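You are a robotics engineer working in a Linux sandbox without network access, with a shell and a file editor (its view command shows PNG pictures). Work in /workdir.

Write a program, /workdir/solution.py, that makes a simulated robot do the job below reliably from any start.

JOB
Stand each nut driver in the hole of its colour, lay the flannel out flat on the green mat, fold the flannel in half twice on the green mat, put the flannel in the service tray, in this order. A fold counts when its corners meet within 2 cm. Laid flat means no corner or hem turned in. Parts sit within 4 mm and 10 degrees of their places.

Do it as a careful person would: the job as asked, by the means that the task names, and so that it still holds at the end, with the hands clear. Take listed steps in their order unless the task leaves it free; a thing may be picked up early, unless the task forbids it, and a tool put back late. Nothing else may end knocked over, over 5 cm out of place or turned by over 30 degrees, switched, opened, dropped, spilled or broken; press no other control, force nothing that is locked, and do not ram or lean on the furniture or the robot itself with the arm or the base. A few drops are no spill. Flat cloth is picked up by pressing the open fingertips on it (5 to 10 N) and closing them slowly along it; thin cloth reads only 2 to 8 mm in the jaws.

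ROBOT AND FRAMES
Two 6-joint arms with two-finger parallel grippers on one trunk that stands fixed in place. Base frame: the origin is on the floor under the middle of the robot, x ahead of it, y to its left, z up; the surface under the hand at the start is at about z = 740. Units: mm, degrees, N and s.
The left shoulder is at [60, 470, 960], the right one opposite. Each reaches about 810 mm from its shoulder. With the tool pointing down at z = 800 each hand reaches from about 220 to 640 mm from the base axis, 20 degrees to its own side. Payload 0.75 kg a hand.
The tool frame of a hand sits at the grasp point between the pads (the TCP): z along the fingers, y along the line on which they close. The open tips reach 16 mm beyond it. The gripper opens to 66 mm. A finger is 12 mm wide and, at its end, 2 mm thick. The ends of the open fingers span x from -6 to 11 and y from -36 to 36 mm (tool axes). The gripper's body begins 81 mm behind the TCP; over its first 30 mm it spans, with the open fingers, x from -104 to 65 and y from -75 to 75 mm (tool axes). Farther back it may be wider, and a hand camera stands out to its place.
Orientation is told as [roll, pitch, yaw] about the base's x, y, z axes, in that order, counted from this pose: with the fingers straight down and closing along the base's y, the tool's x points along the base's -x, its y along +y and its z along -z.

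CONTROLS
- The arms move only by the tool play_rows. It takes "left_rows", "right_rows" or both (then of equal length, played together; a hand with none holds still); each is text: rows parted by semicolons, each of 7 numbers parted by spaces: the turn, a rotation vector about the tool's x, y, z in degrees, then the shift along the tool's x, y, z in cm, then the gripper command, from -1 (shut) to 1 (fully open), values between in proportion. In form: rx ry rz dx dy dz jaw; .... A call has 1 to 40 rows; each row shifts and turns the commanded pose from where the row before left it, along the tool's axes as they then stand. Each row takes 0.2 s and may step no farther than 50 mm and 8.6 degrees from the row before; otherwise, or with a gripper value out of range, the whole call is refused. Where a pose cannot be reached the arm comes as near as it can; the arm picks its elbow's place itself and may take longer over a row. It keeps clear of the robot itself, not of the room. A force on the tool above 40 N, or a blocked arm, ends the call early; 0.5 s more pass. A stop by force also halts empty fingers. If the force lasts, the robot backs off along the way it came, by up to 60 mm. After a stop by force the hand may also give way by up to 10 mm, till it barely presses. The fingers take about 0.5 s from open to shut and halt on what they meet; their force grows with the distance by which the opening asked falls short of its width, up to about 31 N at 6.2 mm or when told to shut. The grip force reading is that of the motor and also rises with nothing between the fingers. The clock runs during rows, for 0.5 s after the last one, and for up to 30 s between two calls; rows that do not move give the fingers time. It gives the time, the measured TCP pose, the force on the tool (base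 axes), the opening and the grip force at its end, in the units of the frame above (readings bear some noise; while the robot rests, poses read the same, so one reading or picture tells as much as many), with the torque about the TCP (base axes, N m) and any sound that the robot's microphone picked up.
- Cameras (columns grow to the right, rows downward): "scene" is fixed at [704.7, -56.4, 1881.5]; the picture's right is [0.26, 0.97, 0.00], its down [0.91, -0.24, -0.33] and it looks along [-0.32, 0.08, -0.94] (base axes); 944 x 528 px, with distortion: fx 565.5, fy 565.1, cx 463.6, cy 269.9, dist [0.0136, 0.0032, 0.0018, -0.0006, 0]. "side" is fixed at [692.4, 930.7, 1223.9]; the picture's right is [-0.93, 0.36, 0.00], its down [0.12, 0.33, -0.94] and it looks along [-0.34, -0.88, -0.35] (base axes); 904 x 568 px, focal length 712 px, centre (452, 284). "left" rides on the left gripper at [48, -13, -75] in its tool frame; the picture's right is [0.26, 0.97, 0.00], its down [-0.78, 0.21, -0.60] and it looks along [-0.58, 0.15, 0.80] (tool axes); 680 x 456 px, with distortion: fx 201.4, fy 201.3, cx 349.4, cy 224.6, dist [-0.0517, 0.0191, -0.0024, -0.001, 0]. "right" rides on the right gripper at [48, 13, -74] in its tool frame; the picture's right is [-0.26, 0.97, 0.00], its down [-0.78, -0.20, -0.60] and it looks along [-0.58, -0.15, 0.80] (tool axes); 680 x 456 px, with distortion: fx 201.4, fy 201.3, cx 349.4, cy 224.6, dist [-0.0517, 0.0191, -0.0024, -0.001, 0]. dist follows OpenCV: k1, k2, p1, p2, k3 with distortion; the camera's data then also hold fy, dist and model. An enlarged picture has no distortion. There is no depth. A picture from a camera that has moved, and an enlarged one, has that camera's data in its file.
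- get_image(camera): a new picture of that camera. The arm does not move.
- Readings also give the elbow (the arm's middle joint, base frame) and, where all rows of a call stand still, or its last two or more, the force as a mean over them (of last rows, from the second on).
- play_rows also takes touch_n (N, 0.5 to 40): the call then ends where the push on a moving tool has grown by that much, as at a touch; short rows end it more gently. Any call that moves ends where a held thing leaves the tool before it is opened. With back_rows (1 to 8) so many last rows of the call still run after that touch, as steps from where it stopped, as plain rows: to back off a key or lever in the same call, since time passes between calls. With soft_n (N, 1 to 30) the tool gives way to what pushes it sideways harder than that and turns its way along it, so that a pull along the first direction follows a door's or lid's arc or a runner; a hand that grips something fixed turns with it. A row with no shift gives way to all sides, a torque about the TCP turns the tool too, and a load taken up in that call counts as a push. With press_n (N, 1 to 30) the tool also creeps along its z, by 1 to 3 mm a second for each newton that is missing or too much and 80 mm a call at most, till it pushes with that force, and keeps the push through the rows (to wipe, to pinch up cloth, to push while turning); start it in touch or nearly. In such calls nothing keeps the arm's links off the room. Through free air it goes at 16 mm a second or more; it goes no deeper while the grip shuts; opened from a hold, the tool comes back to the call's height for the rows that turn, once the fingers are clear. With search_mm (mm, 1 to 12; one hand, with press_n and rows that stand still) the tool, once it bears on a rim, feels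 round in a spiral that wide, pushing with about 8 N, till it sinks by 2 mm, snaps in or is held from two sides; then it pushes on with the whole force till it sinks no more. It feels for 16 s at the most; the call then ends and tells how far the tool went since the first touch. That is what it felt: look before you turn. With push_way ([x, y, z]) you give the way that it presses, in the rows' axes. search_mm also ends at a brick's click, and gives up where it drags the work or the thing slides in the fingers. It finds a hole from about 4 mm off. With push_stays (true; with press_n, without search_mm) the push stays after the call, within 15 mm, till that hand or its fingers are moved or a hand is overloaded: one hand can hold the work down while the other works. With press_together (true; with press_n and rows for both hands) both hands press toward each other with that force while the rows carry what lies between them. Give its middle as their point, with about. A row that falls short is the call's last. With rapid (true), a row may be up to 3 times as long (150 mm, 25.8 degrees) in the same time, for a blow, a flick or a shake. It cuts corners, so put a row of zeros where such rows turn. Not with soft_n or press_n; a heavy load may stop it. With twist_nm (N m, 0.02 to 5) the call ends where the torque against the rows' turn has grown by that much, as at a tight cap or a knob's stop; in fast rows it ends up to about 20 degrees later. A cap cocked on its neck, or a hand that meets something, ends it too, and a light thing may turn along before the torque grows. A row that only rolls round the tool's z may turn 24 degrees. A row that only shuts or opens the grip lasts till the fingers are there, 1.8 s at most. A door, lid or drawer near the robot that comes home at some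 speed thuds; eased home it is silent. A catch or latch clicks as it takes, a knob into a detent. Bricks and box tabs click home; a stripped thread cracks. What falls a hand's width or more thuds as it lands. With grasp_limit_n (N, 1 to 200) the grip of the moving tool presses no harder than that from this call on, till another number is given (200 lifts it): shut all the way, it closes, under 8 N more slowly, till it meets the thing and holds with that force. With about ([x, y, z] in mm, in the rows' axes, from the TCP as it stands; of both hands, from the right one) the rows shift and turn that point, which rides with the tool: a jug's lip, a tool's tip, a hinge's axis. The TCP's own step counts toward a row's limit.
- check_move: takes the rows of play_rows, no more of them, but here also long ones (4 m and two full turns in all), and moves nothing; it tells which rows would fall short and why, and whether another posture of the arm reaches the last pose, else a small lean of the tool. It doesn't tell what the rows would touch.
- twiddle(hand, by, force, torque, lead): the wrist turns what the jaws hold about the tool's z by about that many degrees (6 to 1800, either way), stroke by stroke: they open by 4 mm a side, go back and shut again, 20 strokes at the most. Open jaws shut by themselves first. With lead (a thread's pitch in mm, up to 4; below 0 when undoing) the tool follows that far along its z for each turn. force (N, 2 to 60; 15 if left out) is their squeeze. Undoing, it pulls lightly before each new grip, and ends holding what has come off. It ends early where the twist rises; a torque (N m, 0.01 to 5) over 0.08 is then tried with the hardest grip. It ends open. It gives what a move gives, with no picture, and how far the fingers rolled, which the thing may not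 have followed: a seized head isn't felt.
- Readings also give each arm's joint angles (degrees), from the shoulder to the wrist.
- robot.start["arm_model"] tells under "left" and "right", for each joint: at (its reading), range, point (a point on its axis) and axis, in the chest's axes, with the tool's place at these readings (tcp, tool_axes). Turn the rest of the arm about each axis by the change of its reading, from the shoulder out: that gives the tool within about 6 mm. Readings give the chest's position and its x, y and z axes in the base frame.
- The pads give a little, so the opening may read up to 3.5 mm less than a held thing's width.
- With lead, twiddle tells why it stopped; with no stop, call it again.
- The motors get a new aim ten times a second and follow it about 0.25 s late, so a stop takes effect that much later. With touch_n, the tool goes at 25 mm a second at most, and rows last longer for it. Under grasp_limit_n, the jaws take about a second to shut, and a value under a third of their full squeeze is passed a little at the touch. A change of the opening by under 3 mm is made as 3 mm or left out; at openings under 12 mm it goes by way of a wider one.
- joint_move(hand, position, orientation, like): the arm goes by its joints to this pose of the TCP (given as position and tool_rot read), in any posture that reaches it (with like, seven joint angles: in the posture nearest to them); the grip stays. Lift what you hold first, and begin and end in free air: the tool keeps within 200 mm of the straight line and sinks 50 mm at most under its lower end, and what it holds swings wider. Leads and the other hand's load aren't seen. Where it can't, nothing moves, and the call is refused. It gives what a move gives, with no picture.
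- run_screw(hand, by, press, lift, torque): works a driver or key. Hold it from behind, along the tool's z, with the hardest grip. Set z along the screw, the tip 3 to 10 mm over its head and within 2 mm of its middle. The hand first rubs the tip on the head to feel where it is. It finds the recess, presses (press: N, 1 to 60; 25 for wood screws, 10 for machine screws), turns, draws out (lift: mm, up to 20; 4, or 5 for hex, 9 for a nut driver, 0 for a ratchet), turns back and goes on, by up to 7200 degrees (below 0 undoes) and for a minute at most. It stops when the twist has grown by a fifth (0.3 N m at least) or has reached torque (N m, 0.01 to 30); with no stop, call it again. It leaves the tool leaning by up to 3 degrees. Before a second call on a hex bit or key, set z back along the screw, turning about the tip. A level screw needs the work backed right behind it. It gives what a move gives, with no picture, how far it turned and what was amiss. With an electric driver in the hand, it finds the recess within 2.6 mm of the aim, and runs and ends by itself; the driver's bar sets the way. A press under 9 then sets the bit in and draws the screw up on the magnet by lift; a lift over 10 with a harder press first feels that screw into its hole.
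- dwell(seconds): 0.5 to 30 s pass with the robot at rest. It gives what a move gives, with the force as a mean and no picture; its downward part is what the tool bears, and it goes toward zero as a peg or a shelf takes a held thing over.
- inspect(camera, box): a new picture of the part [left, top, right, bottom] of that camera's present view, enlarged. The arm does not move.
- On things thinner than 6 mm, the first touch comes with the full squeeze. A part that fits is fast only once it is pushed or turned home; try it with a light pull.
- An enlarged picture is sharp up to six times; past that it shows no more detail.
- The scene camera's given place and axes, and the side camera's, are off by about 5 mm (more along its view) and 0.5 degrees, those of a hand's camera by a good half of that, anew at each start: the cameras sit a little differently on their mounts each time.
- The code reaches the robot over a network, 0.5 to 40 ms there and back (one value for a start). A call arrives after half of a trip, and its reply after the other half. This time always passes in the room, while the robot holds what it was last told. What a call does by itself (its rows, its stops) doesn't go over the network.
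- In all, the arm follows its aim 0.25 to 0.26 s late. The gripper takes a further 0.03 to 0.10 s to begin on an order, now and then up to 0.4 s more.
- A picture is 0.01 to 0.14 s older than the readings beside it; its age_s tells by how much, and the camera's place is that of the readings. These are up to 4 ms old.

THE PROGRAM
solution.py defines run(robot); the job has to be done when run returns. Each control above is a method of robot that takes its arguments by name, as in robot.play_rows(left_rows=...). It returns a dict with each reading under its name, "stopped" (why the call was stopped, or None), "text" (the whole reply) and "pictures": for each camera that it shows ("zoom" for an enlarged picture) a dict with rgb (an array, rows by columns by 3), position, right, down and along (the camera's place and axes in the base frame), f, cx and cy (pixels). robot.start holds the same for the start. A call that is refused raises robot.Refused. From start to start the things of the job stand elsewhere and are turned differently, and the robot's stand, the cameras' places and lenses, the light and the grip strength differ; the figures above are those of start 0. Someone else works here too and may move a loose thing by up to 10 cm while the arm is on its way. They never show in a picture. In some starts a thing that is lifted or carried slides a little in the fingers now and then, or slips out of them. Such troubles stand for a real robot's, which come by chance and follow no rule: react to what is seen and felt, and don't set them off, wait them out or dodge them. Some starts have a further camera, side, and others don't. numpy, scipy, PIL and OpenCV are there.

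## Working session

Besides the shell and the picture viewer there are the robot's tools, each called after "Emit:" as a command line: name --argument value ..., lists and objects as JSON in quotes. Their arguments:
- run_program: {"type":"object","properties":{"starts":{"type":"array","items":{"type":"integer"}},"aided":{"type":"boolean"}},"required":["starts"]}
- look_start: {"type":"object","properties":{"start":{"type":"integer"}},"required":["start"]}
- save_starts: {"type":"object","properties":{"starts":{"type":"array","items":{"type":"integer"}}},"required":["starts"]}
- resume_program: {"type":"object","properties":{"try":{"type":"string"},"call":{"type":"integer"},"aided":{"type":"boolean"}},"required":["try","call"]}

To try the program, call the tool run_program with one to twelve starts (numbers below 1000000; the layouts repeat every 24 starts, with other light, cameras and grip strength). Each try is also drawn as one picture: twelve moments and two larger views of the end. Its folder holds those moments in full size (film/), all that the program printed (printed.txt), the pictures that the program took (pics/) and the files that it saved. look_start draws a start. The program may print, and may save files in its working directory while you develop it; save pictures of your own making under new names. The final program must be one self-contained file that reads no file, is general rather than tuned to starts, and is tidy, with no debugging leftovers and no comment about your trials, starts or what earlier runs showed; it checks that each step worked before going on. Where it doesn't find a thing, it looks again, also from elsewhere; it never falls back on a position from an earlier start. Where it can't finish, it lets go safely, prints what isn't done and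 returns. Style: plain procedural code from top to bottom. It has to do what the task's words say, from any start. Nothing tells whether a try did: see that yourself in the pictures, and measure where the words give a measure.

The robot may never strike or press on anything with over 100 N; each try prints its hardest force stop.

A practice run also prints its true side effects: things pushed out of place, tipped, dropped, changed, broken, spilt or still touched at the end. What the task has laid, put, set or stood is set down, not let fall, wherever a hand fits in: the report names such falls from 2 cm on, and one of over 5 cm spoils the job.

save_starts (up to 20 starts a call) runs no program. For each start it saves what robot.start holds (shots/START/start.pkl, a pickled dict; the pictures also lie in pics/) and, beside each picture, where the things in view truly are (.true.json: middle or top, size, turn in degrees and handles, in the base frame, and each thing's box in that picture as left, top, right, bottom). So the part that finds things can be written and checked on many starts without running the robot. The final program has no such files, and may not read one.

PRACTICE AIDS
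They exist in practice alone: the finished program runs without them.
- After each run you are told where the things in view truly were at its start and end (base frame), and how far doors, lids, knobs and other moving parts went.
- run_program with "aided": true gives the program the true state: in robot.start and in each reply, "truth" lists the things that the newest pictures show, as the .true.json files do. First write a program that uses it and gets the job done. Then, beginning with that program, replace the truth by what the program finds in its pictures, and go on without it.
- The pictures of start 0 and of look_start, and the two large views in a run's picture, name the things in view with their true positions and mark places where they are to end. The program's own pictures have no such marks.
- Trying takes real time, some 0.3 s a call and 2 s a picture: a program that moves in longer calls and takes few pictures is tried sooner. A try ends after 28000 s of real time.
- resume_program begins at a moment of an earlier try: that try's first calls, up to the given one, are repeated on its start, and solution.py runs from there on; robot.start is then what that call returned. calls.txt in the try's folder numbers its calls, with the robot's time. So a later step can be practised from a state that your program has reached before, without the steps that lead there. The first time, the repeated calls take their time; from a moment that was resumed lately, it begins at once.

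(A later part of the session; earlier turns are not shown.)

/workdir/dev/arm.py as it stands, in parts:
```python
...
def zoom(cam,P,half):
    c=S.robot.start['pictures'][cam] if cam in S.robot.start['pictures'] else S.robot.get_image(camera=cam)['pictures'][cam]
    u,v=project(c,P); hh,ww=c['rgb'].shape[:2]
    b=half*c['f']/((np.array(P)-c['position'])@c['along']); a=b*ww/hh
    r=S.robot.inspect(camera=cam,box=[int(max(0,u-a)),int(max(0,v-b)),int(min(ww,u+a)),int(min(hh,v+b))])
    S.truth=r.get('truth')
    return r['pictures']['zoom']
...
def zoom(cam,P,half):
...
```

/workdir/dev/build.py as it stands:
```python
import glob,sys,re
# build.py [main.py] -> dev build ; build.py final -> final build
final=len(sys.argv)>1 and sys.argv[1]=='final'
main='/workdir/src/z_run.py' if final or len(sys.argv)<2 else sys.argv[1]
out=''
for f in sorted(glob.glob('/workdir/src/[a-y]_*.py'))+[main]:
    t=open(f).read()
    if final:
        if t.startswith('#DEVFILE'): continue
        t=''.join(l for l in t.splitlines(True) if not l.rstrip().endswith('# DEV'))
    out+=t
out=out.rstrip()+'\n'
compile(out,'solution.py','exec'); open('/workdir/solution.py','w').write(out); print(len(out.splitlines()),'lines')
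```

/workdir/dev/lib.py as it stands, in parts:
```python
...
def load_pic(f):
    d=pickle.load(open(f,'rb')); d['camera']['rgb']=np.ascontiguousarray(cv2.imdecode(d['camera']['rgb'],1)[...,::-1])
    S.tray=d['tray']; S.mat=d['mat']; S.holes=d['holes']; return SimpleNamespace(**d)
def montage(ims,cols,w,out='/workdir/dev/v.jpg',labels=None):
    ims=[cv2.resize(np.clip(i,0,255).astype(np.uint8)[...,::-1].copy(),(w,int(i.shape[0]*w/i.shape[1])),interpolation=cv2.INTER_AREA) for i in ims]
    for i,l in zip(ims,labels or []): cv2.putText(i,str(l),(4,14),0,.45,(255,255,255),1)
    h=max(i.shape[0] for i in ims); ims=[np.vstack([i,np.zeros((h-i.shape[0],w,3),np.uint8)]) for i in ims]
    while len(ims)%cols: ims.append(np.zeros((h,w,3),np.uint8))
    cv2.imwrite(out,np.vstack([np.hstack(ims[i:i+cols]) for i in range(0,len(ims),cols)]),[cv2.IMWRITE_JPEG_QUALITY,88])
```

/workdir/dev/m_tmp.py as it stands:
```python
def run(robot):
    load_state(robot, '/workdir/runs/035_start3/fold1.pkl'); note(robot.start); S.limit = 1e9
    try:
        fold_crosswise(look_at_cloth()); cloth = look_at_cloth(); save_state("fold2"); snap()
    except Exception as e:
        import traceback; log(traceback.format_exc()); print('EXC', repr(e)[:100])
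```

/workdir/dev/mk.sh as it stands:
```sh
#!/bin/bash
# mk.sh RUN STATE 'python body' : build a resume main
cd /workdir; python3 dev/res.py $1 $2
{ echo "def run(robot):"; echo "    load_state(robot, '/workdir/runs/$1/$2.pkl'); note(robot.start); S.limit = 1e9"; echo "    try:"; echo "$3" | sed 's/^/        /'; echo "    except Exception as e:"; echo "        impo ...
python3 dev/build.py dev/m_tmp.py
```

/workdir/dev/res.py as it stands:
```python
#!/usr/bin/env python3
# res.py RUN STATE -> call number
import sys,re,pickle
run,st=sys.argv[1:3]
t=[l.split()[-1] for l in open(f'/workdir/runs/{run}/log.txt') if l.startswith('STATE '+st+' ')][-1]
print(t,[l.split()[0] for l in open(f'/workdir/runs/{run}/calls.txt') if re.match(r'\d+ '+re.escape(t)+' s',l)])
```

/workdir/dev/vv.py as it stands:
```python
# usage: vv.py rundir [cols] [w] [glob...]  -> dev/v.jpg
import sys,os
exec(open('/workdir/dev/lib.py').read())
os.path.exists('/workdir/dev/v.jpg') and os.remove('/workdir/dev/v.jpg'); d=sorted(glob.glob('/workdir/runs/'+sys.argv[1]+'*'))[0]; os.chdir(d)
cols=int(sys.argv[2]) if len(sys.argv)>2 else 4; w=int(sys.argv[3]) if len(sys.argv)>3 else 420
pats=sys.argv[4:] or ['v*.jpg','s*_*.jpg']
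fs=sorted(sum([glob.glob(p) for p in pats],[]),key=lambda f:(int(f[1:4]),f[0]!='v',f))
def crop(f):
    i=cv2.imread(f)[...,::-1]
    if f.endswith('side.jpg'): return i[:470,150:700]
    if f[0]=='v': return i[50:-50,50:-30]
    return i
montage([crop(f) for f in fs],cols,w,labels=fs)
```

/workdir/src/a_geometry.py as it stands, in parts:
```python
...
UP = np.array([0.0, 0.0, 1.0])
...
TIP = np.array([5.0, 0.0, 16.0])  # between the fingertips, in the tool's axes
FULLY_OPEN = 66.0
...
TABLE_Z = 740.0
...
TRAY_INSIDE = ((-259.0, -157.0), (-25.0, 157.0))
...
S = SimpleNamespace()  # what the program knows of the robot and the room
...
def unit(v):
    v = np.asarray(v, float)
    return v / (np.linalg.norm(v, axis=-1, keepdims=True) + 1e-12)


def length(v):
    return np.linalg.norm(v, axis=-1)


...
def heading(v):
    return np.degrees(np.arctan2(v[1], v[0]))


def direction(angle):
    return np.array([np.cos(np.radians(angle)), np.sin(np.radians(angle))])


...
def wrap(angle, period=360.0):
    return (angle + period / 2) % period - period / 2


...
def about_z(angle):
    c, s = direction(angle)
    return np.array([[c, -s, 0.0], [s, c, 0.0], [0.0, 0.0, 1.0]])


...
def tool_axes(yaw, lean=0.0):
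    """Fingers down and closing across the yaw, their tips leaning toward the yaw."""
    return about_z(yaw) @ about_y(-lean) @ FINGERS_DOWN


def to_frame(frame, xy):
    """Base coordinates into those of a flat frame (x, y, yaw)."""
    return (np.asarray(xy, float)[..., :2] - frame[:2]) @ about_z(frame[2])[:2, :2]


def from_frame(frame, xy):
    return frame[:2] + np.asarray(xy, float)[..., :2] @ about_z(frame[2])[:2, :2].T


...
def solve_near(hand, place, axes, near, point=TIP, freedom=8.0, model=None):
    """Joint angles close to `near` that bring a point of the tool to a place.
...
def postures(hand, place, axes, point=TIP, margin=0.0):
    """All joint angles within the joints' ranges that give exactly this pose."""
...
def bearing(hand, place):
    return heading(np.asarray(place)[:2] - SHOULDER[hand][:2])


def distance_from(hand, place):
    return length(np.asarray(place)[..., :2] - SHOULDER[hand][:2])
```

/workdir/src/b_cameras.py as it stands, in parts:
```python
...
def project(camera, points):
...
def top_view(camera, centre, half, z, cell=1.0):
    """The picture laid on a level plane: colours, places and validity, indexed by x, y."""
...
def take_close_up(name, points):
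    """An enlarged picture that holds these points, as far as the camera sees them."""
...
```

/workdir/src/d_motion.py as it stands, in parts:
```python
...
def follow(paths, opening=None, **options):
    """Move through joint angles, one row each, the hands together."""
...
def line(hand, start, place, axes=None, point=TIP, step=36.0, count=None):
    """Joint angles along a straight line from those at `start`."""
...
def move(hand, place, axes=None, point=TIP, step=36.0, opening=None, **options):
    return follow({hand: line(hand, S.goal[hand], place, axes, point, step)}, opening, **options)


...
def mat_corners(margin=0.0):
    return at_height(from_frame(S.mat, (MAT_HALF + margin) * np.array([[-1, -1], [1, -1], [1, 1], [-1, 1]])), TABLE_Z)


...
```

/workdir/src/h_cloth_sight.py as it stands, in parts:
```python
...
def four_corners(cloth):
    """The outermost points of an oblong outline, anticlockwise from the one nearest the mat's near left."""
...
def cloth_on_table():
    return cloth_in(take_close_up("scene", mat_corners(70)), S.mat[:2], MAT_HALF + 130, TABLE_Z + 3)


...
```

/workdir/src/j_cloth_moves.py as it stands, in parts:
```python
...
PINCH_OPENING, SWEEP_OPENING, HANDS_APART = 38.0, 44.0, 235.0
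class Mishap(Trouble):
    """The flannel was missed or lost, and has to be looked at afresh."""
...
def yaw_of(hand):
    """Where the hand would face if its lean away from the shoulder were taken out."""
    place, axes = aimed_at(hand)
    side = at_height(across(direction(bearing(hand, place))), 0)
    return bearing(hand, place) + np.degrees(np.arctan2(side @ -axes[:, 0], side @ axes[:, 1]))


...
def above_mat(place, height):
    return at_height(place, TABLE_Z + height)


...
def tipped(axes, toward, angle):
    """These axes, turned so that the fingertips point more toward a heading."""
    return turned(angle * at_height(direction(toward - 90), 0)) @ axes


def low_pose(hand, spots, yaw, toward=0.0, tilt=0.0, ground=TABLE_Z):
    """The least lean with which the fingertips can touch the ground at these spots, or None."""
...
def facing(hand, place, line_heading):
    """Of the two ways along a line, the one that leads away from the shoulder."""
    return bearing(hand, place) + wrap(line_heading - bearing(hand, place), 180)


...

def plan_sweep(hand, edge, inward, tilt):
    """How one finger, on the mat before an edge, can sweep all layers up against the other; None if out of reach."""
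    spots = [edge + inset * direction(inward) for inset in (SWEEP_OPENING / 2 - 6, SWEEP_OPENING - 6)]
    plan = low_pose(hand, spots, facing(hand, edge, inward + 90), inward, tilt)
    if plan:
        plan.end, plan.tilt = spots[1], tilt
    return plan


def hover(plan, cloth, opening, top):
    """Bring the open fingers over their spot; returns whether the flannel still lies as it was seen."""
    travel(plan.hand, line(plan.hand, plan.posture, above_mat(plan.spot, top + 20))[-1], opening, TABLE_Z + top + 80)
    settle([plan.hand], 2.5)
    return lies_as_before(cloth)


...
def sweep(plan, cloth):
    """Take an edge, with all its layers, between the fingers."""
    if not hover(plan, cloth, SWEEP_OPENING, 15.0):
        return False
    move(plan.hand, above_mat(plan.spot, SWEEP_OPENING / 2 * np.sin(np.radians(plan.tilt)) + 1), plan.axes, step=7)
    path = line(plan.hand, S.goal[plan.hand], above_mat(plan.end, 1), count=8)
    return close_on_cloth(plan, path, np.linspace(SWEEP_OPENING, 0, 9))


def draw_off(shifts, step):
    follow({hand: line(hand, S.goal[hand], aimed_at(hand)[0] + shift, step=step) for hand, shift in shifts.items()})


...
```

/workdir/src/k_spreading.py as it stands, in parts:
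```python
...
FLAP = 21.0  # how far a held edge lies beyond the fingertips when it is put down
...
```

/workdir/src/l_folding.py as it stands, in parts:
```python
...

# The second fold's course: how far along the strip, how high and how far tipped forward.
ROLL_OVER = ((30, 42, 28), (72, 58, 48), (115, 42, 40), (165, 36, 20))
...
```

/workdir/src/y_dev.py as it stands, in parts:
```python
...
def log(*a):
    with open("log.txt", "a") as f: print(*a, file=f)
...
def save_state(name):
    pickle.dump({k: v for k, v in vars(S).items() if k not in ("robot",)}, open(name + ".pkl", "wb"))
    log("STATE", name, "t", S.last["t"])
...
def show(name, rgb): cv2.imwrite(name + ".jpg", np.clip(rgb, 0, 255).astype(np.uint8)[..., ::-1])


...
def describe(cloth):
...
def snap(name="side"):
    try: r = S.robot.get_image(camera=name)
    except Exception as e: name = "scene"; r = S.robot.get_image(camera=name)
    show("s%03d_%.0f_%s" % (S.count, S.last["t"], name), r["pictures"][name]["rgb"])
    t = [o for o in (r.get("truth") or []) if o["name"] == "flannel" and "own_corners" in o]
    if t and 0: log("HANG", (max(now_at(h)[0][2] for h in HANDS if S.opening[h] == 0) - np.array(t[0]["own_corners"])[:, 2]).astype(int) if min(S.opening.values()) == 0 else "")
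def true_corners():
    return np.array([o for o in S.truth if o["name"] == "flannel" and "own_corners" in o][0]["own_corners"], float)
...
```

View /workdir/dev/v.jpg

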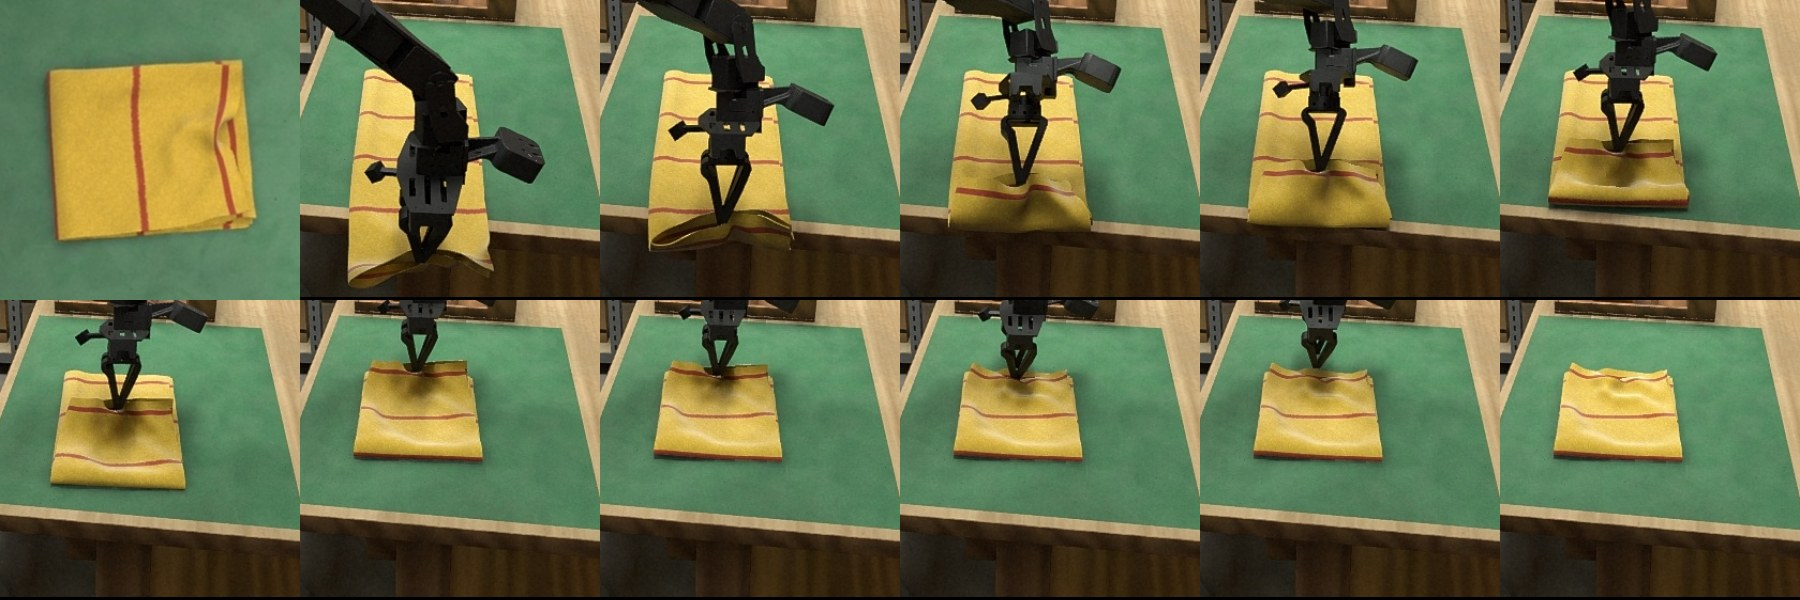

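```bash
cd /workdir
python3 - <<'E'
s=open('src/j_cloth_moves.py').read()
s=s.replace('''def plan_sweep(hand, edge, inward, tilt):''','''def plan_sweep(hand, edge, inward, tilt, opening=SWEEP_OPENING):''')
s=s.replace("for inset in (SWEEP_OPENING / 2 - 6, SWEEP_OPENING - 6)]","for inset in (opening / 2 - 6, opening - 6)]")
s=s.replace("plan.end, plan.tilt = spots[1], tilt","plan.end, plan.tilt, plan.opening = spots[1], tilt, opening")
s=s.replace("hover(plan, cloth, SWEEP_OPENING, 15.0)","hover(plan, cloth, plan.opening, 25.0)").replace("SWEEP_OPENING / 2 * np.sin","plan.opening / 2 * np.sin").replace("np.linspace(SWEEP_OPENING, 0, 9)","np.linspace(plan.opening, 0, 9)")
open('src/j_cloth_moves.py','w').write(s)
s=open('src/l_folding.py').read()
i=s.index("# The second fold's course")
s=s[:i]+'''def lead_end(hand, spot, way, height, tilt, opening=0.0):
    """Lead the held end of the folded flannel to a spot, the hand tipped forward as far as the reach allows."""
    yaw = facing(hand, spot, way + 90) if False else yaw_of(hand) + wrap(way + 90 - yaw_of(hand), 180)
    for less in range(tilt, -50, -2):
        axes = tipped(tool_axes(yaw), way + 180, less)
        if any(q[2] > 28 for q in postures(hand, above_mat(spot, height), axes, TIP, 0.5)):
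            break
    path = line(hand, S.goal[hand], above_mat(spot, height), axes, step=14, count=4 if opening != S.opening[hand] else None)
    stopped = follow({hand: path}, np.linspace(S.opening[hand], opening, len(path) + 1)[1:])
    log("roll", spot, height, tilt, axes[:, 2] * 10); snap()  # DEV
    if stopped:
        raise Mishap(stopped)


def leave_end(hand, end, way, height, tilt):
    """Put the held end down and open the fingers forward, so that they stroke its hem flat."""
    lead_end(hand, end - FLAP * direction(way), way, height, tilt)
    lead_end(hand, end + (18 - FLAP) * direction(way), way, height + 2 + tilt // 4, tilt - 10, 36.0)
    lead_end(hand, end + (42 - FLAP) * direction(way), way, height + 2 + tilt // 4, tilt - 10, 36.0)
    draw_off({hand: 60 * UP}, 15)


# The second fold's course: how far along the strip, how high and how far tipped forward.
ROLL_OVER = ((30, 42, 28), (72, 58, 48), (115, 42, 40), (165, 36, 20))


def fold_crosswise(strip, inset=84.0, course=ROLL_OVER, within_reach=575.0):
    """With the right hand, roll both layers of the strip's right end over to its left end, low enough that no corner droops."""
    near_left, near_right, far_right, far_left = four_corners(strip)
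    start, way = far_right + inset * unit(near_right - far_right), heading(far_left + near_left - far_right - near_right)
    plan = plan_sweep("right", start, way, 10.0)
    if not plan or not sweep(plan, strip):
        raise Mishap("the right hand could not take the end of the strip")
    end, ahead = far_left + (inset - 4) * unit(near_left - far_left), direction(way)
    back = next(back for back in range(0, 200, 5) if distance_from("right", end - (back + FLAP) * ahead) < within_reach)
    log("back", back)  # DEV
    start, end = start - back * ahead, end - back * ahead
    if back:
        lead_end("right", start + FLAP * ahead, way, 24, 10)
    for along, height, tilt in course:
        lead_end("right", start + (FLAP + along) * ahead, way, height, tilt)
    lead_end("right", end - (FLAP + 110) * ahead, way, 36, 20)
    describe(cloth_on_table())  # DEV
    lead_end("right", end - (FLAP + 8) * ahead, way, 32, 20)
    leave_end("right", end, way, 17, 24)


def stow(packet):
    """With the left hand, draw the folded flannel by its open end over the tray's wall and on to its floor."""
    near_left, near_right, far_right, far_left = four_corners(packet)
    start, way = (near_left + far_left) / 2, heading(far_left + near_left - far_right - near_right)
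    plan = plan_sweep("left", start, way + 180, 18.0, 52.0)
    if not plan or not sweep(plan, packet):
        raise Mishap("the left hand could not take the folded flannel")
    middle, way = np.mean(TRAY_INSIDE, 0)[0], S.tray[2] + 90
    lead_end("left", start, way, 50, 25)
    first = to_frame(S.tray, start)[1]
    for x, y in ((middle + 15, first + 70), (middle + 15, max(-60, first + 140)), (middle, 55)):
        lead_end("left", from_frame(S.tray, [x, y]), way, 52, 25)
    leave_end("left", from_frame(S.tray, [middle, 88]), way, 22, 24)
'''
open('src/l_folding.py','w').write(s)
E
dev/mk.sh 035_start3 fold1 'fold_crosswise(look_at_cloth()); cloth = look_at_cloth(); save_state("fold2"); snap()
stow(cloth); park(HANDS, tray_corners()); take_close_up("scene", tray_corners(30)); log("TRUTH", true_corners().tolist()); snap()'
cat > dev/zoom.py <<'E'
# zoom.py RUN BOX N: the last scenez pictures as fine top views + crops of the last N side snaps
exec(open('/workdir/dev/lib.py').read())
run=sys.argv[1]; ims=[]
for f in sorted(glob.glob(f'/workdir/runs/{run}/c*_scenez.pkl'))[-2:]:
    d=load_pic(f); c=[o for o in d.truth if o['name']=='flannel'][0]['centre']
    ims.append(top_view(d.camera,np.array(c[:2]),150,TABLE_Z+8,0.7)[0])
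x0,y0,x1,y1=eval(sys.argv[2]) if len(sys.argv)>2 else (380,250,620,490)
n=int(sys.argv[3]) if len(sys.argv)>3 else 10
for f in sorted(glob.glob(f'/workdir/runs/{run}/s*_side.jpg'),key=lambda f:int(f.split('_')[-2]))[-n:]: ims.append(cv2.imread(f)[y0:y1,x0:x1,::-1])
montage(ims+[cv2.imread(f)[...,::-1] for f in sorted(glob.glob(f"/workdir/runs/{run}/h*.jpg"))],6,300)
E
cat > dev/f2.sh <<'E'
#!/bin/bash
cd /workdir; r=$(ls runs | tail -1); grep -a "VARIANT\|TRUTH\|roll\|Trace\|Error\|short\|MISHAP\|grip\|back" runs/$r/log.txt | cut -c1-160; python3 dev/zoom.py $r "$@"
E
```

```text
451.4 ['273', '274']
2130 lines
```

Emit:
resume_program --try "runs/035_start3" --call 273 --aided true

```text
start 3: the program ran to its end; ended at 517 s after 60 calls; force stops 0; side effects: none; picture: runs/045_start3/film.png
truly, at the start (base frame, mm): service tray middle [463.0, 332.0, 769.0], turned -90.0 degrees; red nut driver middle [444.0, 263.0, 756.0], turned -90.0 degrees; orange nut driver middle [443.0, 447.0, 756.0], turned -90.0 degrees; yellow nut driver middle [443.0, 217.0, 756.0], turned -90.0 degrees; green nut driver middle [443.0, 355.0, 756.0], turned -90.0 degrees; blue nut driver middle [444.0, 401.0, 756.0], turned -90.0 degrees; black nut driver middle [443.0, 309.0, 756.0], turned -90.0 degrees; flannel middle [478.0, -79.0, 763.0], its own corners [[552.0, -91.0, 741.0], [474.0, -187.0, 743.0], [370.0, -134.0, 741.0], [547.0, 18.0, 741.0]], 20% lying open; green mat top [490.0, -78.0, 740.0], turned -90.0 degrees; service tray top [442.0, 332.0, 746.0], turned -90.0 degrees
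truly, at the end (base frame, mm): service tray middle [463.0, 332.0, 769.0], turned -90.0 degrees; orange nut driver middle [439.0, 474.0, 756.0], turned -90.0 degrees; yellow nut driver middle [443.0, 217.0, 756.0], turned -90.0 degrees; green nut driver middle [443.0, 355.0, 756.0], turned -90.0 degrees; blue nut driver middle [443.0, 450.0, 756.0], turned -90.0 degrees; flannel middle [432.0, 317.0, 767.0], its own corners [[506.0, 244.0, 758.0], [518.0, 414.0, 753.0], [524.0, 413.0, 752.0], [459.0, 339.0, 764.0]], 28% lying open; green mat top [490.0, -78.0, 740.0], turned -90.0 degrees; service tray top [442.0, 332.0, 746.0], turned -90.0 degrees; folded blue work t-shirt middle [514.0, 671.0, 769.0], turned -89.0 degrees; folded blue work t-shirt middle [531.0, 676.0, 749.0], turned -91.0 degrees
```

```bash
cd /workdir; dev/f2.sh "(370,170,650,450)" 16
```

```text
TRUTH [[514, 122, 741], [551, -266, 741], [549, -260, 746], [510, 126, 741]] {'top_z': 756.0, 'lies_open': 0.51}
grip right [ 466.9 -262. ] yaw 5 lean 0 at [ 473.2 -240.4  743.6] w 2.7 g 4.4
back 150
roll [ 479.5 -406.4] 24 10 [ 0.2 -1.7 -9.8]
roll [ 476.9 -376.6] 42 28 [ 0.4 -4.7 -8.8]
roll [ 473.2 -334.7] 58 48 [ 0.6 -7.4 -6.7]
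roll [ 469.5 -291.9] 42 40 [ 0.6 -6.4 -7.7]
roll [ 465.2 -242.1] 36 20 [ 0.3 -3.4 -9.4]
roll [ 462.1 -161.8] 36 20 [ 0.3 -3.4 -9.4]
TRUTH [[533, -26, 741], [532, -139, 774], [533, -131, 780], [530, -24, 742]] {'top_z': 787.0, 'lies_open': 0.33}
roll [453.3 -60.2] 32 20 [ 0.2 -1.7 -9.8]
roll [452.6 -52.2] 17 24 [ 0.1 -1.4 -9.9]
roll [451.  -34.3] 25 14 [  0.1  -0.7 -10. ]
roll [448.9 -10.4] 25 14 [ -0.    0.3 -10. ]
TRUTH [[533, -24, 741], [524, -25, 755], [530, -16, 751], [530, -22, 742]] {'top_z': 766.0, 'lies_open': 0.26}
grip left [450.9 -46. ] yaw 4 lean 16 at [462.4 -70.3 744.7] w 5.7 g 5.3
roll [449.7 -26.1] 50 25 [-0.  -4.2 -9.1]
roll [459.9  43.9] 52 25 [-0.  -4.2 -9.1]
roll [460.9 270.4] 52 25 [-0.  -4.2 -9.1]
roll [446.3 385.5] 52 25 [-0.  -4.2 -9.1]
roll [446.4 397.5] 22 24 [-0.  -4.1 -9.1]
roll [446.5 415.5] 30 14 [-0.  -2.4 -9.7]
roll [446.6 439.5] 30 14 [-0.  -2.4 -9.7]
TRUTH [[506.0, 244.0, 758.0], [518.0, 414.0, 753.0], [524.0, 413.0, 752.0], [459.0, 339.0, 764.0]]
```

View /workdir/dev/v.jpg

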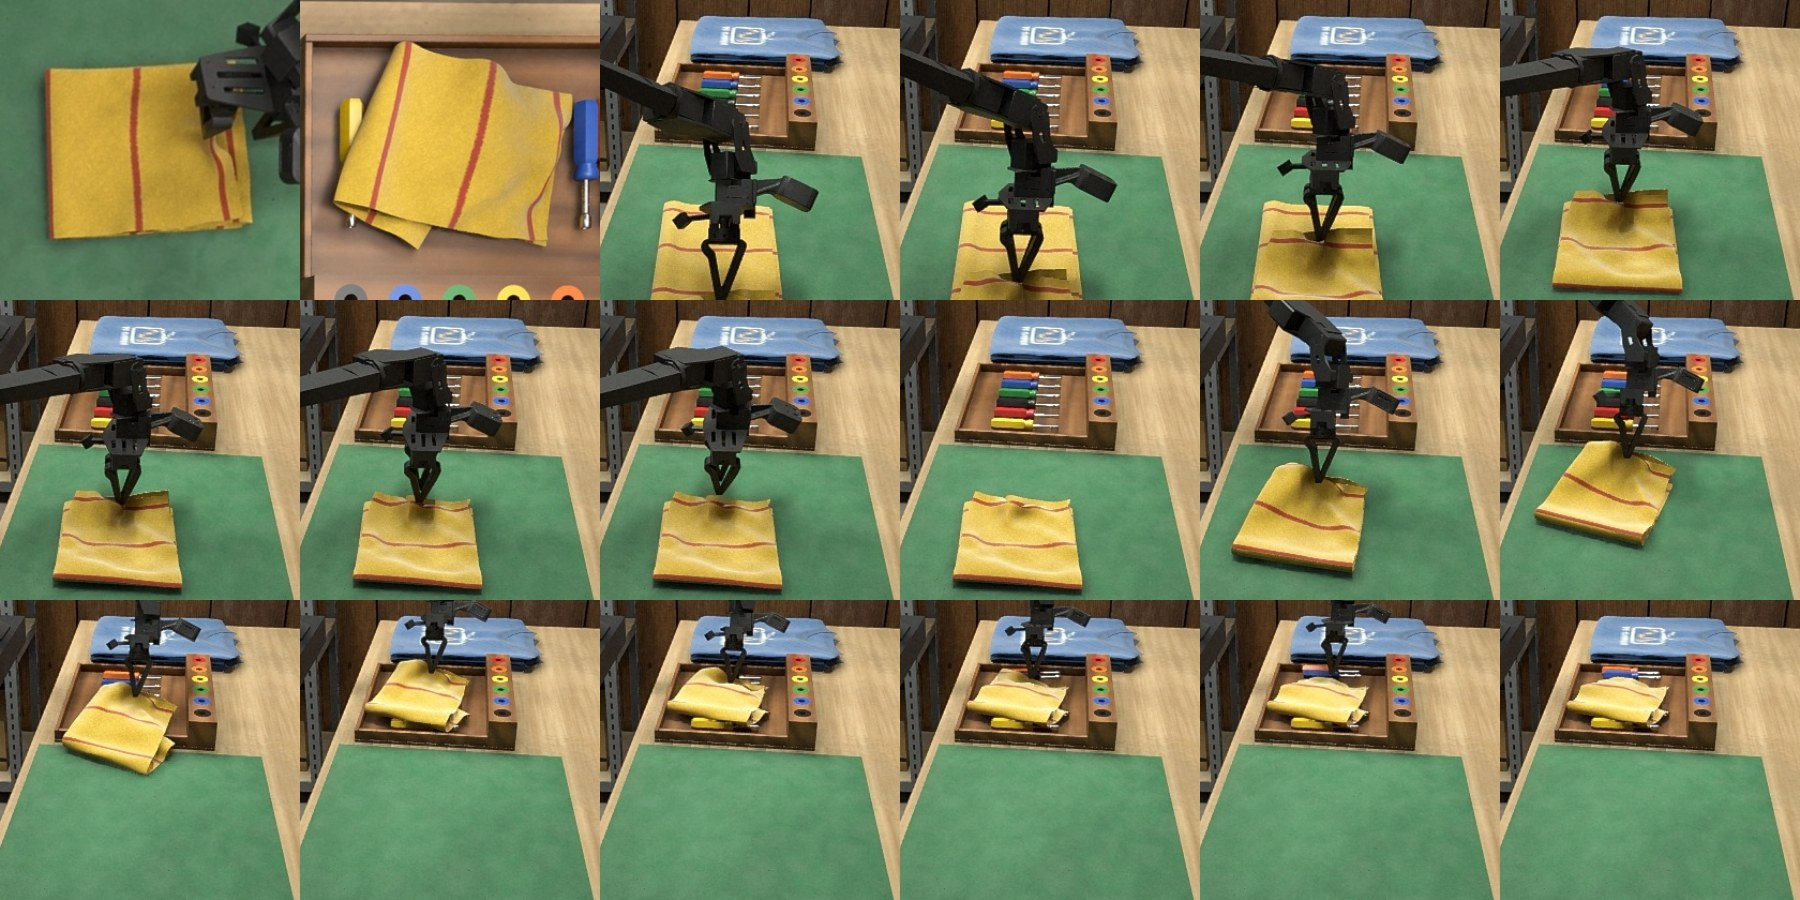

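```bash
cd /workdir
cat >> src/l_folding.py <<'E'


def turn_round(packet, force=3.0):
    """Press both fingertips on the folded flannel and turn it till its fold faces the tray."""
    corners = four_corners(packet)
    turn = wrap(S.tray[2] + 90 - heading(corners[1] + corners[2] - corners[0] - corners[3]) - 180) + 180
    start = packet.middle
    end = from_frame(S.mat, [-48, min(115, -S.mat[1] - 98)])
    plan = low_pose("right", [start], bearing("right", start) - turn / 2)
    log("turn", turn, start, end, plan.lean)  # DEV
    hover(plan, packet, FULLY_OPEN, 25.0)
    move("right", above_mat(start, 6), step=7)
    path = [S.goal["right"]] * 3
    for share in np.arange(1, 31) / 30:
        path.append(solve_near("right", above_mat(start + share * (end - start), 6), about_z(share * turn) @ plan.axes, path[-1]))
    follow({"right": path}, press_n=force, push_way=[0, 0, 1])
    snap()  # DEV
    draw_off({"right": 50 * UP}, 12)
E
dev/mk.sh 035_start3 fold1 'fold_crosswise(look_at_cloth()); cloth = look_at_cloth(); save_state("fold2"); snap()
turn_round(cloth); snap(); cloth = look_at_cloth(); snap()'
```

```text
451.4 ['273', '274']
2148 lines
```

Emit:
resume_program --try "runs/035_start3" --call 273 --aided true

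```text
start 3: the program ran to its end; ended at 505 s after 44 calls; force stops 0; side effects: none; picture: runs/046_start3/film.png
truly, at the start (base frame, mm): service tray middle [463.0, 332.0, 769.0], turned -90.0 degrees; red nut driver middle [444.0, 263.0, 756.0], turned -90.0 degrees; orange nut driver middle [443.0, 447.0, 756.0], turned -90.0 degrees; yellow nut driver middle [443.0, 217.0, 756.0], turned -90.0 degrees; green nut driver middle [443.0, 355.0, 756.0], turned -90.0 degrees; blue nut driver middle [444.0, 401.0, 756.0], turned -90.0 degrees; black nut driver middle [443.0, 309.0, 756.0], turned -90.0 degrees; flannel middle [478.0, -79.0, 763.0], its own corners [[552.0, -91.0, 741.0], [474.0, -187.0, 743.0], [370.0, -134.0, 741.0], [547.0, 18.0, 741.0]], 20% lying open; green mat top [490.0, -78.0, 740.0], turned -90.0 degrees; service tray top [442.0, 332.0, 746.0], turned -90.0 degrees
truly, at the end (base frame, mm): service tray middle [463.0, 332.0, 769.0], turned -90.0 degrees; red nut driver middle [444.0, 263.0, 756.0], turned -90.0 degrees; orange nut driver middle [443.0, 447.0, 756.0], turned -90.0 degrees; yellow nut driver middle [443.0, 217.0, 756.0], turned -90.0 degrees; green nut driver middle [443.0, 355.0, 756.0], turned -90.0 degrees; blue nut driver middle [444.0, 401.0, 756.0], turned -90.0 degrees; black nut driver middle [443.0, 309.0, 756.0], turned -90.0 degrees; flannel middle [443.0, -94.0, 745.0], its own corners [[351.0, -175.0, 741.0], [362.0, -172.0, 752.0], [349.0, -179.0, 754.0], [354.0, -179.0, 742.0]], 26% lying open; green mat top [490.0, -78.0, 740.0], turned -90.0 degrees; service tray top [442.0, 332.0, 746.0], turned -90.0 degrees; folded blue work t-shirt middle [514.0, 671.0, 769.0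], turned -89.0 degrees; folded blue work t-shirt middle [531.0, 676.0, 749.0], turned -91.0 degrees
```

```bash
cd /workdir; dev/f2.sh "(370,250,650,530)" 4 | grep -v roll; tail -12 runs/046_start3/log.txt | cut -c1-220
```

```text
TRUTH [[514, 122, 741], [551, -266, 741], [549, -260, 746], [510, 126, 741]] {'top_z': 756.0, 'lies_open': 0.51}
grip right [ 466.9 -262. ] yaw 5 lean 0 at [ 472.8 -239.5  744.4] w 2.7 g 8.3
back 150
TRUTH [[532, -27, 741], [528, -151, 783], [535, -134, 785], [529, -25, 742]] {'top_z': 791.0, 'lies_open': 0.33}
TRUTH [[532, -27, 741], [524, -34, 754], [533, -23, 755], [528, -24, 742]] {'top_z': 767.0, 'lies_open': 0.26}
TRUTH [[351, -175, 741], [362, -172, 752], [349, -179, 754], [354, -179, 742]] {'top_z': 766.0, 'lies_open': 0.26}
turn 176.10176841315882 [ 458.6 -128.7] [443.9 -97.7] 0
[  76  487.7] n17  | r [ 457.3 -128.3  783.3] e[-1.3  0.4 -1.7] q[40 44 72  2 62 85] F[0 1 3] w65.9 g0 
   pic c050_scenez
[  78  489.6] n6  | r [ 457.6 -127.6  745. ] e[-0.9  1.2 -1. ] q[40 49 72  2 58 85] F[-3 -1  4] w65.9 g0 
[  99  496.7] n33 {'press_n': 3.0} | r [445.7 -92.4 744.7] e[ 1.8  5.3 -1.3] q[ 45  51  67   2  59 -86] F[4 6 6] w65.9 g0 
[ 103  498.3] n5  | r [441.8 -96.5 781.8] e[ -3.8  -4.2 -12.9] q[ 45  47  68   2  64 -87] F[ 1  0 -4] w65.9 g0 
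[ 105  499.7] n4  | r [443.5 -96.6 902.1] e[ -2.2  -4.2 -12.9] q[ 45  39  59   2  80 -87] F[ 0  0 -5] w65.9 g0 
[ 106  500.4] n0 {'joints': 1} | r [445.5 -96.3 904.9] e[ -0.2  -3.9 -10.1] q[ 44  39  59   2  81 -87] F[-6 -5 -2] w65.9 g0 
[ 109  505.2] n21  | r [ 249.9 -468.7  993.4] e[-0.1  1.3  3.4] q[ -1 -32 129   3  81  -4] F[5 1 3] w65.9 g0 
   pic c051_scenez
TRUTH [[351, -175, 741], [362, -172, 752], [349, -179, 754], [354, -179, 742]] {'top_z': 766.0, 'lies_open': 0.26}
cloth share 0.26 [(349, -181, 94, 0.5), (519, -202, 95, 0.9), (547, -7, 101, 0.4), (378, 19, 100, 0.3)]
```

View /workdir/dev/v.jpg

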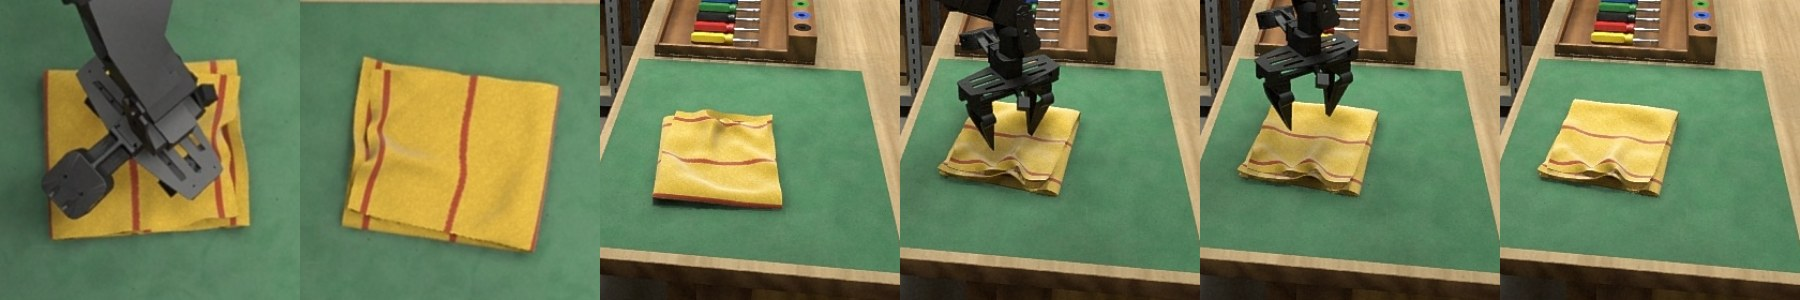

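```bash
cd /workdir
grep -n "roll\|n[0-9]" runs/046_start3/log.txt | sed -n 14,30p | cut -c1-150; sed -n 285,305p runs/046_start3/calls.txt | cut -c1-80
cat >> src/y_dev.py <<'E'
def tell(tag):
    take_close_up("scene", mat_corners(70)); c = true_corners(); d = c[:, None] - c
    log("TRUTH", tag, c.astype(int).tolist(), "3d %.0f xy %.0f" % (length(d).max(), length(d[..., :2]).max()), [o["top_z"] for o in S.truth if o["name"] == "flannel"])
def zsnap(points):
    r = S.robot.get_image(camera="side")["pictures"]["side"]; p = project(r, points); c = p.mean(0); h = np.abs(p - c).max()
    z = S.robot.inspect(camera="side", box=[int(c[0] - h), int(c[1] - h * .6), int(c[0] + h), int(c[1] + h * .6)])
    show("h%03d_%.0f" % (S.count, S.last["t"]), z["pictures"]["zoom"]["rgb"])
E
python3 - <<'E'
s=open('src/l_folding.py').read()
s=s.replace('''    leave_end("right", end, way, 17, 24)
''','''    S.end, S.way = end, way; save_state("held")  # DEV
    if not getattr(S, "stop", 0): leave_end("right", end, way, 17, 24)
''')
open('src/l_folding.py','w').write(s)
E
dev/mk.sh 035_start3 fold1 'S.stop=1; fold_crosswise(look_at_cloth()); end, way = S.end, S.way; ahead=direction(way); box=square_round(end-30*ahead,95,750)
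zsnap(box)
lead_end("right", end - (FLAP+4) * ahead, way, 30, 24); zsnap(box)
lead_end("right", end + (25 - FLAP) * ahead, way, 38, 10, 64.0); zsnap(box)
draw_off({"right": 80 * UP}, 15); cloth = look_at_cloth(); tell("R1"); zsnap(box)
spot = end - 14*ahead; plan = low_pose("right", [spot], facing("right", spot, way)); hover(plan, cloth, 14.0, 30.0)
move("right", above_mat(spot, 6), step=7); zsnap(box)
follow({"right": [S.goal["right"]]*8}, np.r_[14,14,np.linspace(14,50,6)], press_n=2.0, push_way=list(plan.axes.T @ -UP)); zsnap(box)
draw_off({"right": 80 * UP}, 15); cloth = look_at_cloth(); tell("spread"); zsnap(box)'
```

```text
21:[  41  469.7] n4  | r [ 462.4 -243.   769.9] e[-2.8 -0.9 -6.1] q[ 37  44  80 -16  68  38] F[ 8  7 -4] w2.7 g8 
22:roll [ 465.2 -242.1] 36 20 [ 0.3 -3.4 -9.4]
23:[  48  471.5] n6  | r [ 460.6 -160.6  773.9] e[-1.5  1.2 -2.1] q[ 43  52  61 -13  78  40] F[-8 -8  3] w2.7 g9 
24:roll [ 462.1 -161.8] 36 20 [ 0.3 -3.4 -9.4]
28:[  56  473.8] n8  | r [452.1 -60.2 768.9] e[-1.2 -0.  -3.1] q[48 65 34 -5 86 42] F[-10 -13   2] w2.7 g9 
29:roll [453.3 -60.2] 32 20 [ 0.2 -1.7 -9.8]
30:[  60  474.8] n2  | r [452.8 -51.5 757.3] e[0.2 0.7 0.3] q[48 67 33 -4 84 42] F[-10 -12   4] w3.0 g10 
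31:roll [452.6 -52.2] 17 24 [ 0.1 -1.4 -9.9]
32:[  64  476.1] n4  | r [450.  -33.8 759.9] e[-1.   0.5 -5.1] q[49 68 30 -1 83 42] F[-5 -6  2] w36.5 g0 
33:roll [451.  -34.3] 25 14 [  0.1  -0.7 -10. ]
34:[  66  477.1] n2  | r [449.4  -9.2 762.6] e[ 0.5  1.1 -2.4] q[49 68 29  3 80 41] F[-2 -2  2] w36.5 g0 
35:roll [448.9 -10.4] 25 14 [ -0.    0.3 -10. ]
36:[  69  478.7] n5  | r [449.4  -8.7 827.3] e[0.5 1.7 2.3] q[49 66 20  4 90 42] F[-6 -7  0] w36.5 g0 
37:[  72  483.4] n21  | r [ 250.  -470.1  992. ] e[-0.  -0.1  2. ] q[ -1 -32 129   2  80  -3] F[5 1 2] w36.5 g0 
43:[  76  487.7] n17  | r [ 457.3 -128.3  783.3] e[-1.3  0.4 -1.7] q[40 44 72  2 62 85] F[0 1 3] w65.9 g0 
45:[  78  489.6] n6  | r [ 457.6 -127.6  745. ] e[-0.9  1.2 -1. ] q[40 49 72  2 58 85] F[-3 -1  4] w65.9 g0 
46:[  99  496.7] n33 {'press_n': 3.0} | r [445.7 -92.4 744.7] e[ 1.8  5.3 -1.3] q[ 45  51  67   2  59 -86] F[4 6 6] w65.9 g0 
285 467.0 s play_rows
286 467.0 s get_image
287 468.3 s play_rows
288 468.4 s get_image
289 469.7 s play_rows
290 469.7 s get_image
291 471.5 s play_rows
292 471.5 s get_image
293 471.5 s inspect
294 473.8 s play_rows
295 473.8 s get_image
296 474.8 s play_rows
297 474.8 s get_image
298 476.1 s play_rows
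299 476.1 s get_image
300 477.1 s play_rows
301 477.1 s get_image
302 478.7 s play_rows
303 483.4 s play_rows
304 483.4 s inspect
305 483.6 s get_image
451.4 ['273', '274']
2163 lines
```

Emit:
resume_program --try "runs/035_start3" --call 273 --aided true

```text
start 3: the program ran to its end; ended at 502 s after 56 calls; force stops 0; side effects: none; picture: runs/047_start3/film.png
truly, at the start (base frame, mm): service tray middle [463.0, 332.0, 769.0], turned -90.0 degrees; red nut driver middle [444.0, 263.0, 756.0], turned -90.0 degrees; orange nut driver middle [443.0, 447.0, 756.0], turned -90.0 degrees; yellow nut driver middle [443.0, 217.0, 756.0], turned -90.0 degrees; green nut driver middle [443.0, 355.0, 756.0], turned -90.0 degrees; blue nut driver middle [444.0, 401.0, 756.0], turned -90.0 degrees; black nut driver middle [443.0, 309.0, 756.0], turned -90.0 degrees; flannel middle [478.0, -79.0, 763.0], its own corners [[552.0, -91.0, 741.0], [474.0, -187.0, 743.0], [370.0, -134.0, 741.0], [547.0, 18.0, 741.0]], 20% lying open; green mat top [490.0, -78.0, 740.0], turned -90.0 degrees; service tray top [442.0, 332.0, 746.0], turned -90.0 degrees
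truly, at the end (base frame, mm): service tray middle [463.0, 332.0, 769.0], turned -90.0 degrees; red nut driver middle [444.0, 263.0, 756.0], turned -90.0 degrees; orange nut driver middle [443.0, 447.0, 756.0], turned -90.0 degrees; yellow nut driver middle [443.0, 217.0, 756.0], turned -90.0 degrees; green nut driver middle [443.0, 355.0, 756.0], turned -90.0 degrees; blue nut driver middle [444.0, 401.0, 756.0], turned -90.0 degrees; black nut driver middle [443.0, 309.0, 756.0], turned -90.0 degrees; flannel middle [455.0, -124.0, 744.0], its own corners [[525.0, -27.0, 741.0], [530.0, -31.0, 751.0], [531.0, -22.0, 748.0], [522.0, -24.0, 742.0]], 27% lying open; green mat top [490.0, -78.0, 740.0], turned -90.0 degrees; service tray top [442.0, 332.0, 746.0], turned -90.0 degrees; folded blue work t-shirt middle [514.0, 671.0, 769.0], turned -89.0 degrees; folded blue work t-shirt middle [531.0, 676.0, 749.0], turned -91.0 degrees
```

```bash
cd /workdir; dev/f2.sh "(370,250,650,530)" 1 | grep -v roll; set -f; python3 dev/vv.py $(ls runs | tail -1) 4 450 h*.jpg
```

```text
TRUTH [[514, 122, 741], [551, -266, 741], [549, -260, 746], [510, 126, 741]] {'top_z': 756.0, 'lies_open': 0.51}
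grip right [ 466.9 -262. ] yaw 5 lean 0 at [ 473.5 -241.5  744.5] w 2.2 g 32.7
back 150
TRUTH [[526, -26, 741], [529, -137, 769], [535, -128, 774], [523, -24, 742]] {'top_z': 786.0, 'lies_open': 0.32}
TRUTH [[526, -26, 741], [527, -29, 750], [531, -21, 748], [523, -23, 742]] {'top_z': 761.0, 'lies_open': 0.27}
TRUTH R1 [[526, -26, 741], [527, -29, 750], [531, -21, 748], [523, -23, 742]] 3d 11 xy 9 [761.0]
TRUTH [[525, -27, 741], [530, -31, 751], [531, -22, 748], [522, -24, 742]] {'top_z': 759.0, 'lies_open': 0.27}
TRUTH spread [[525, -27, 741], [530, -31, 751], [531, -22, 748], [522, -24, 742]] 3d 14 xy 11 [759.0]
```

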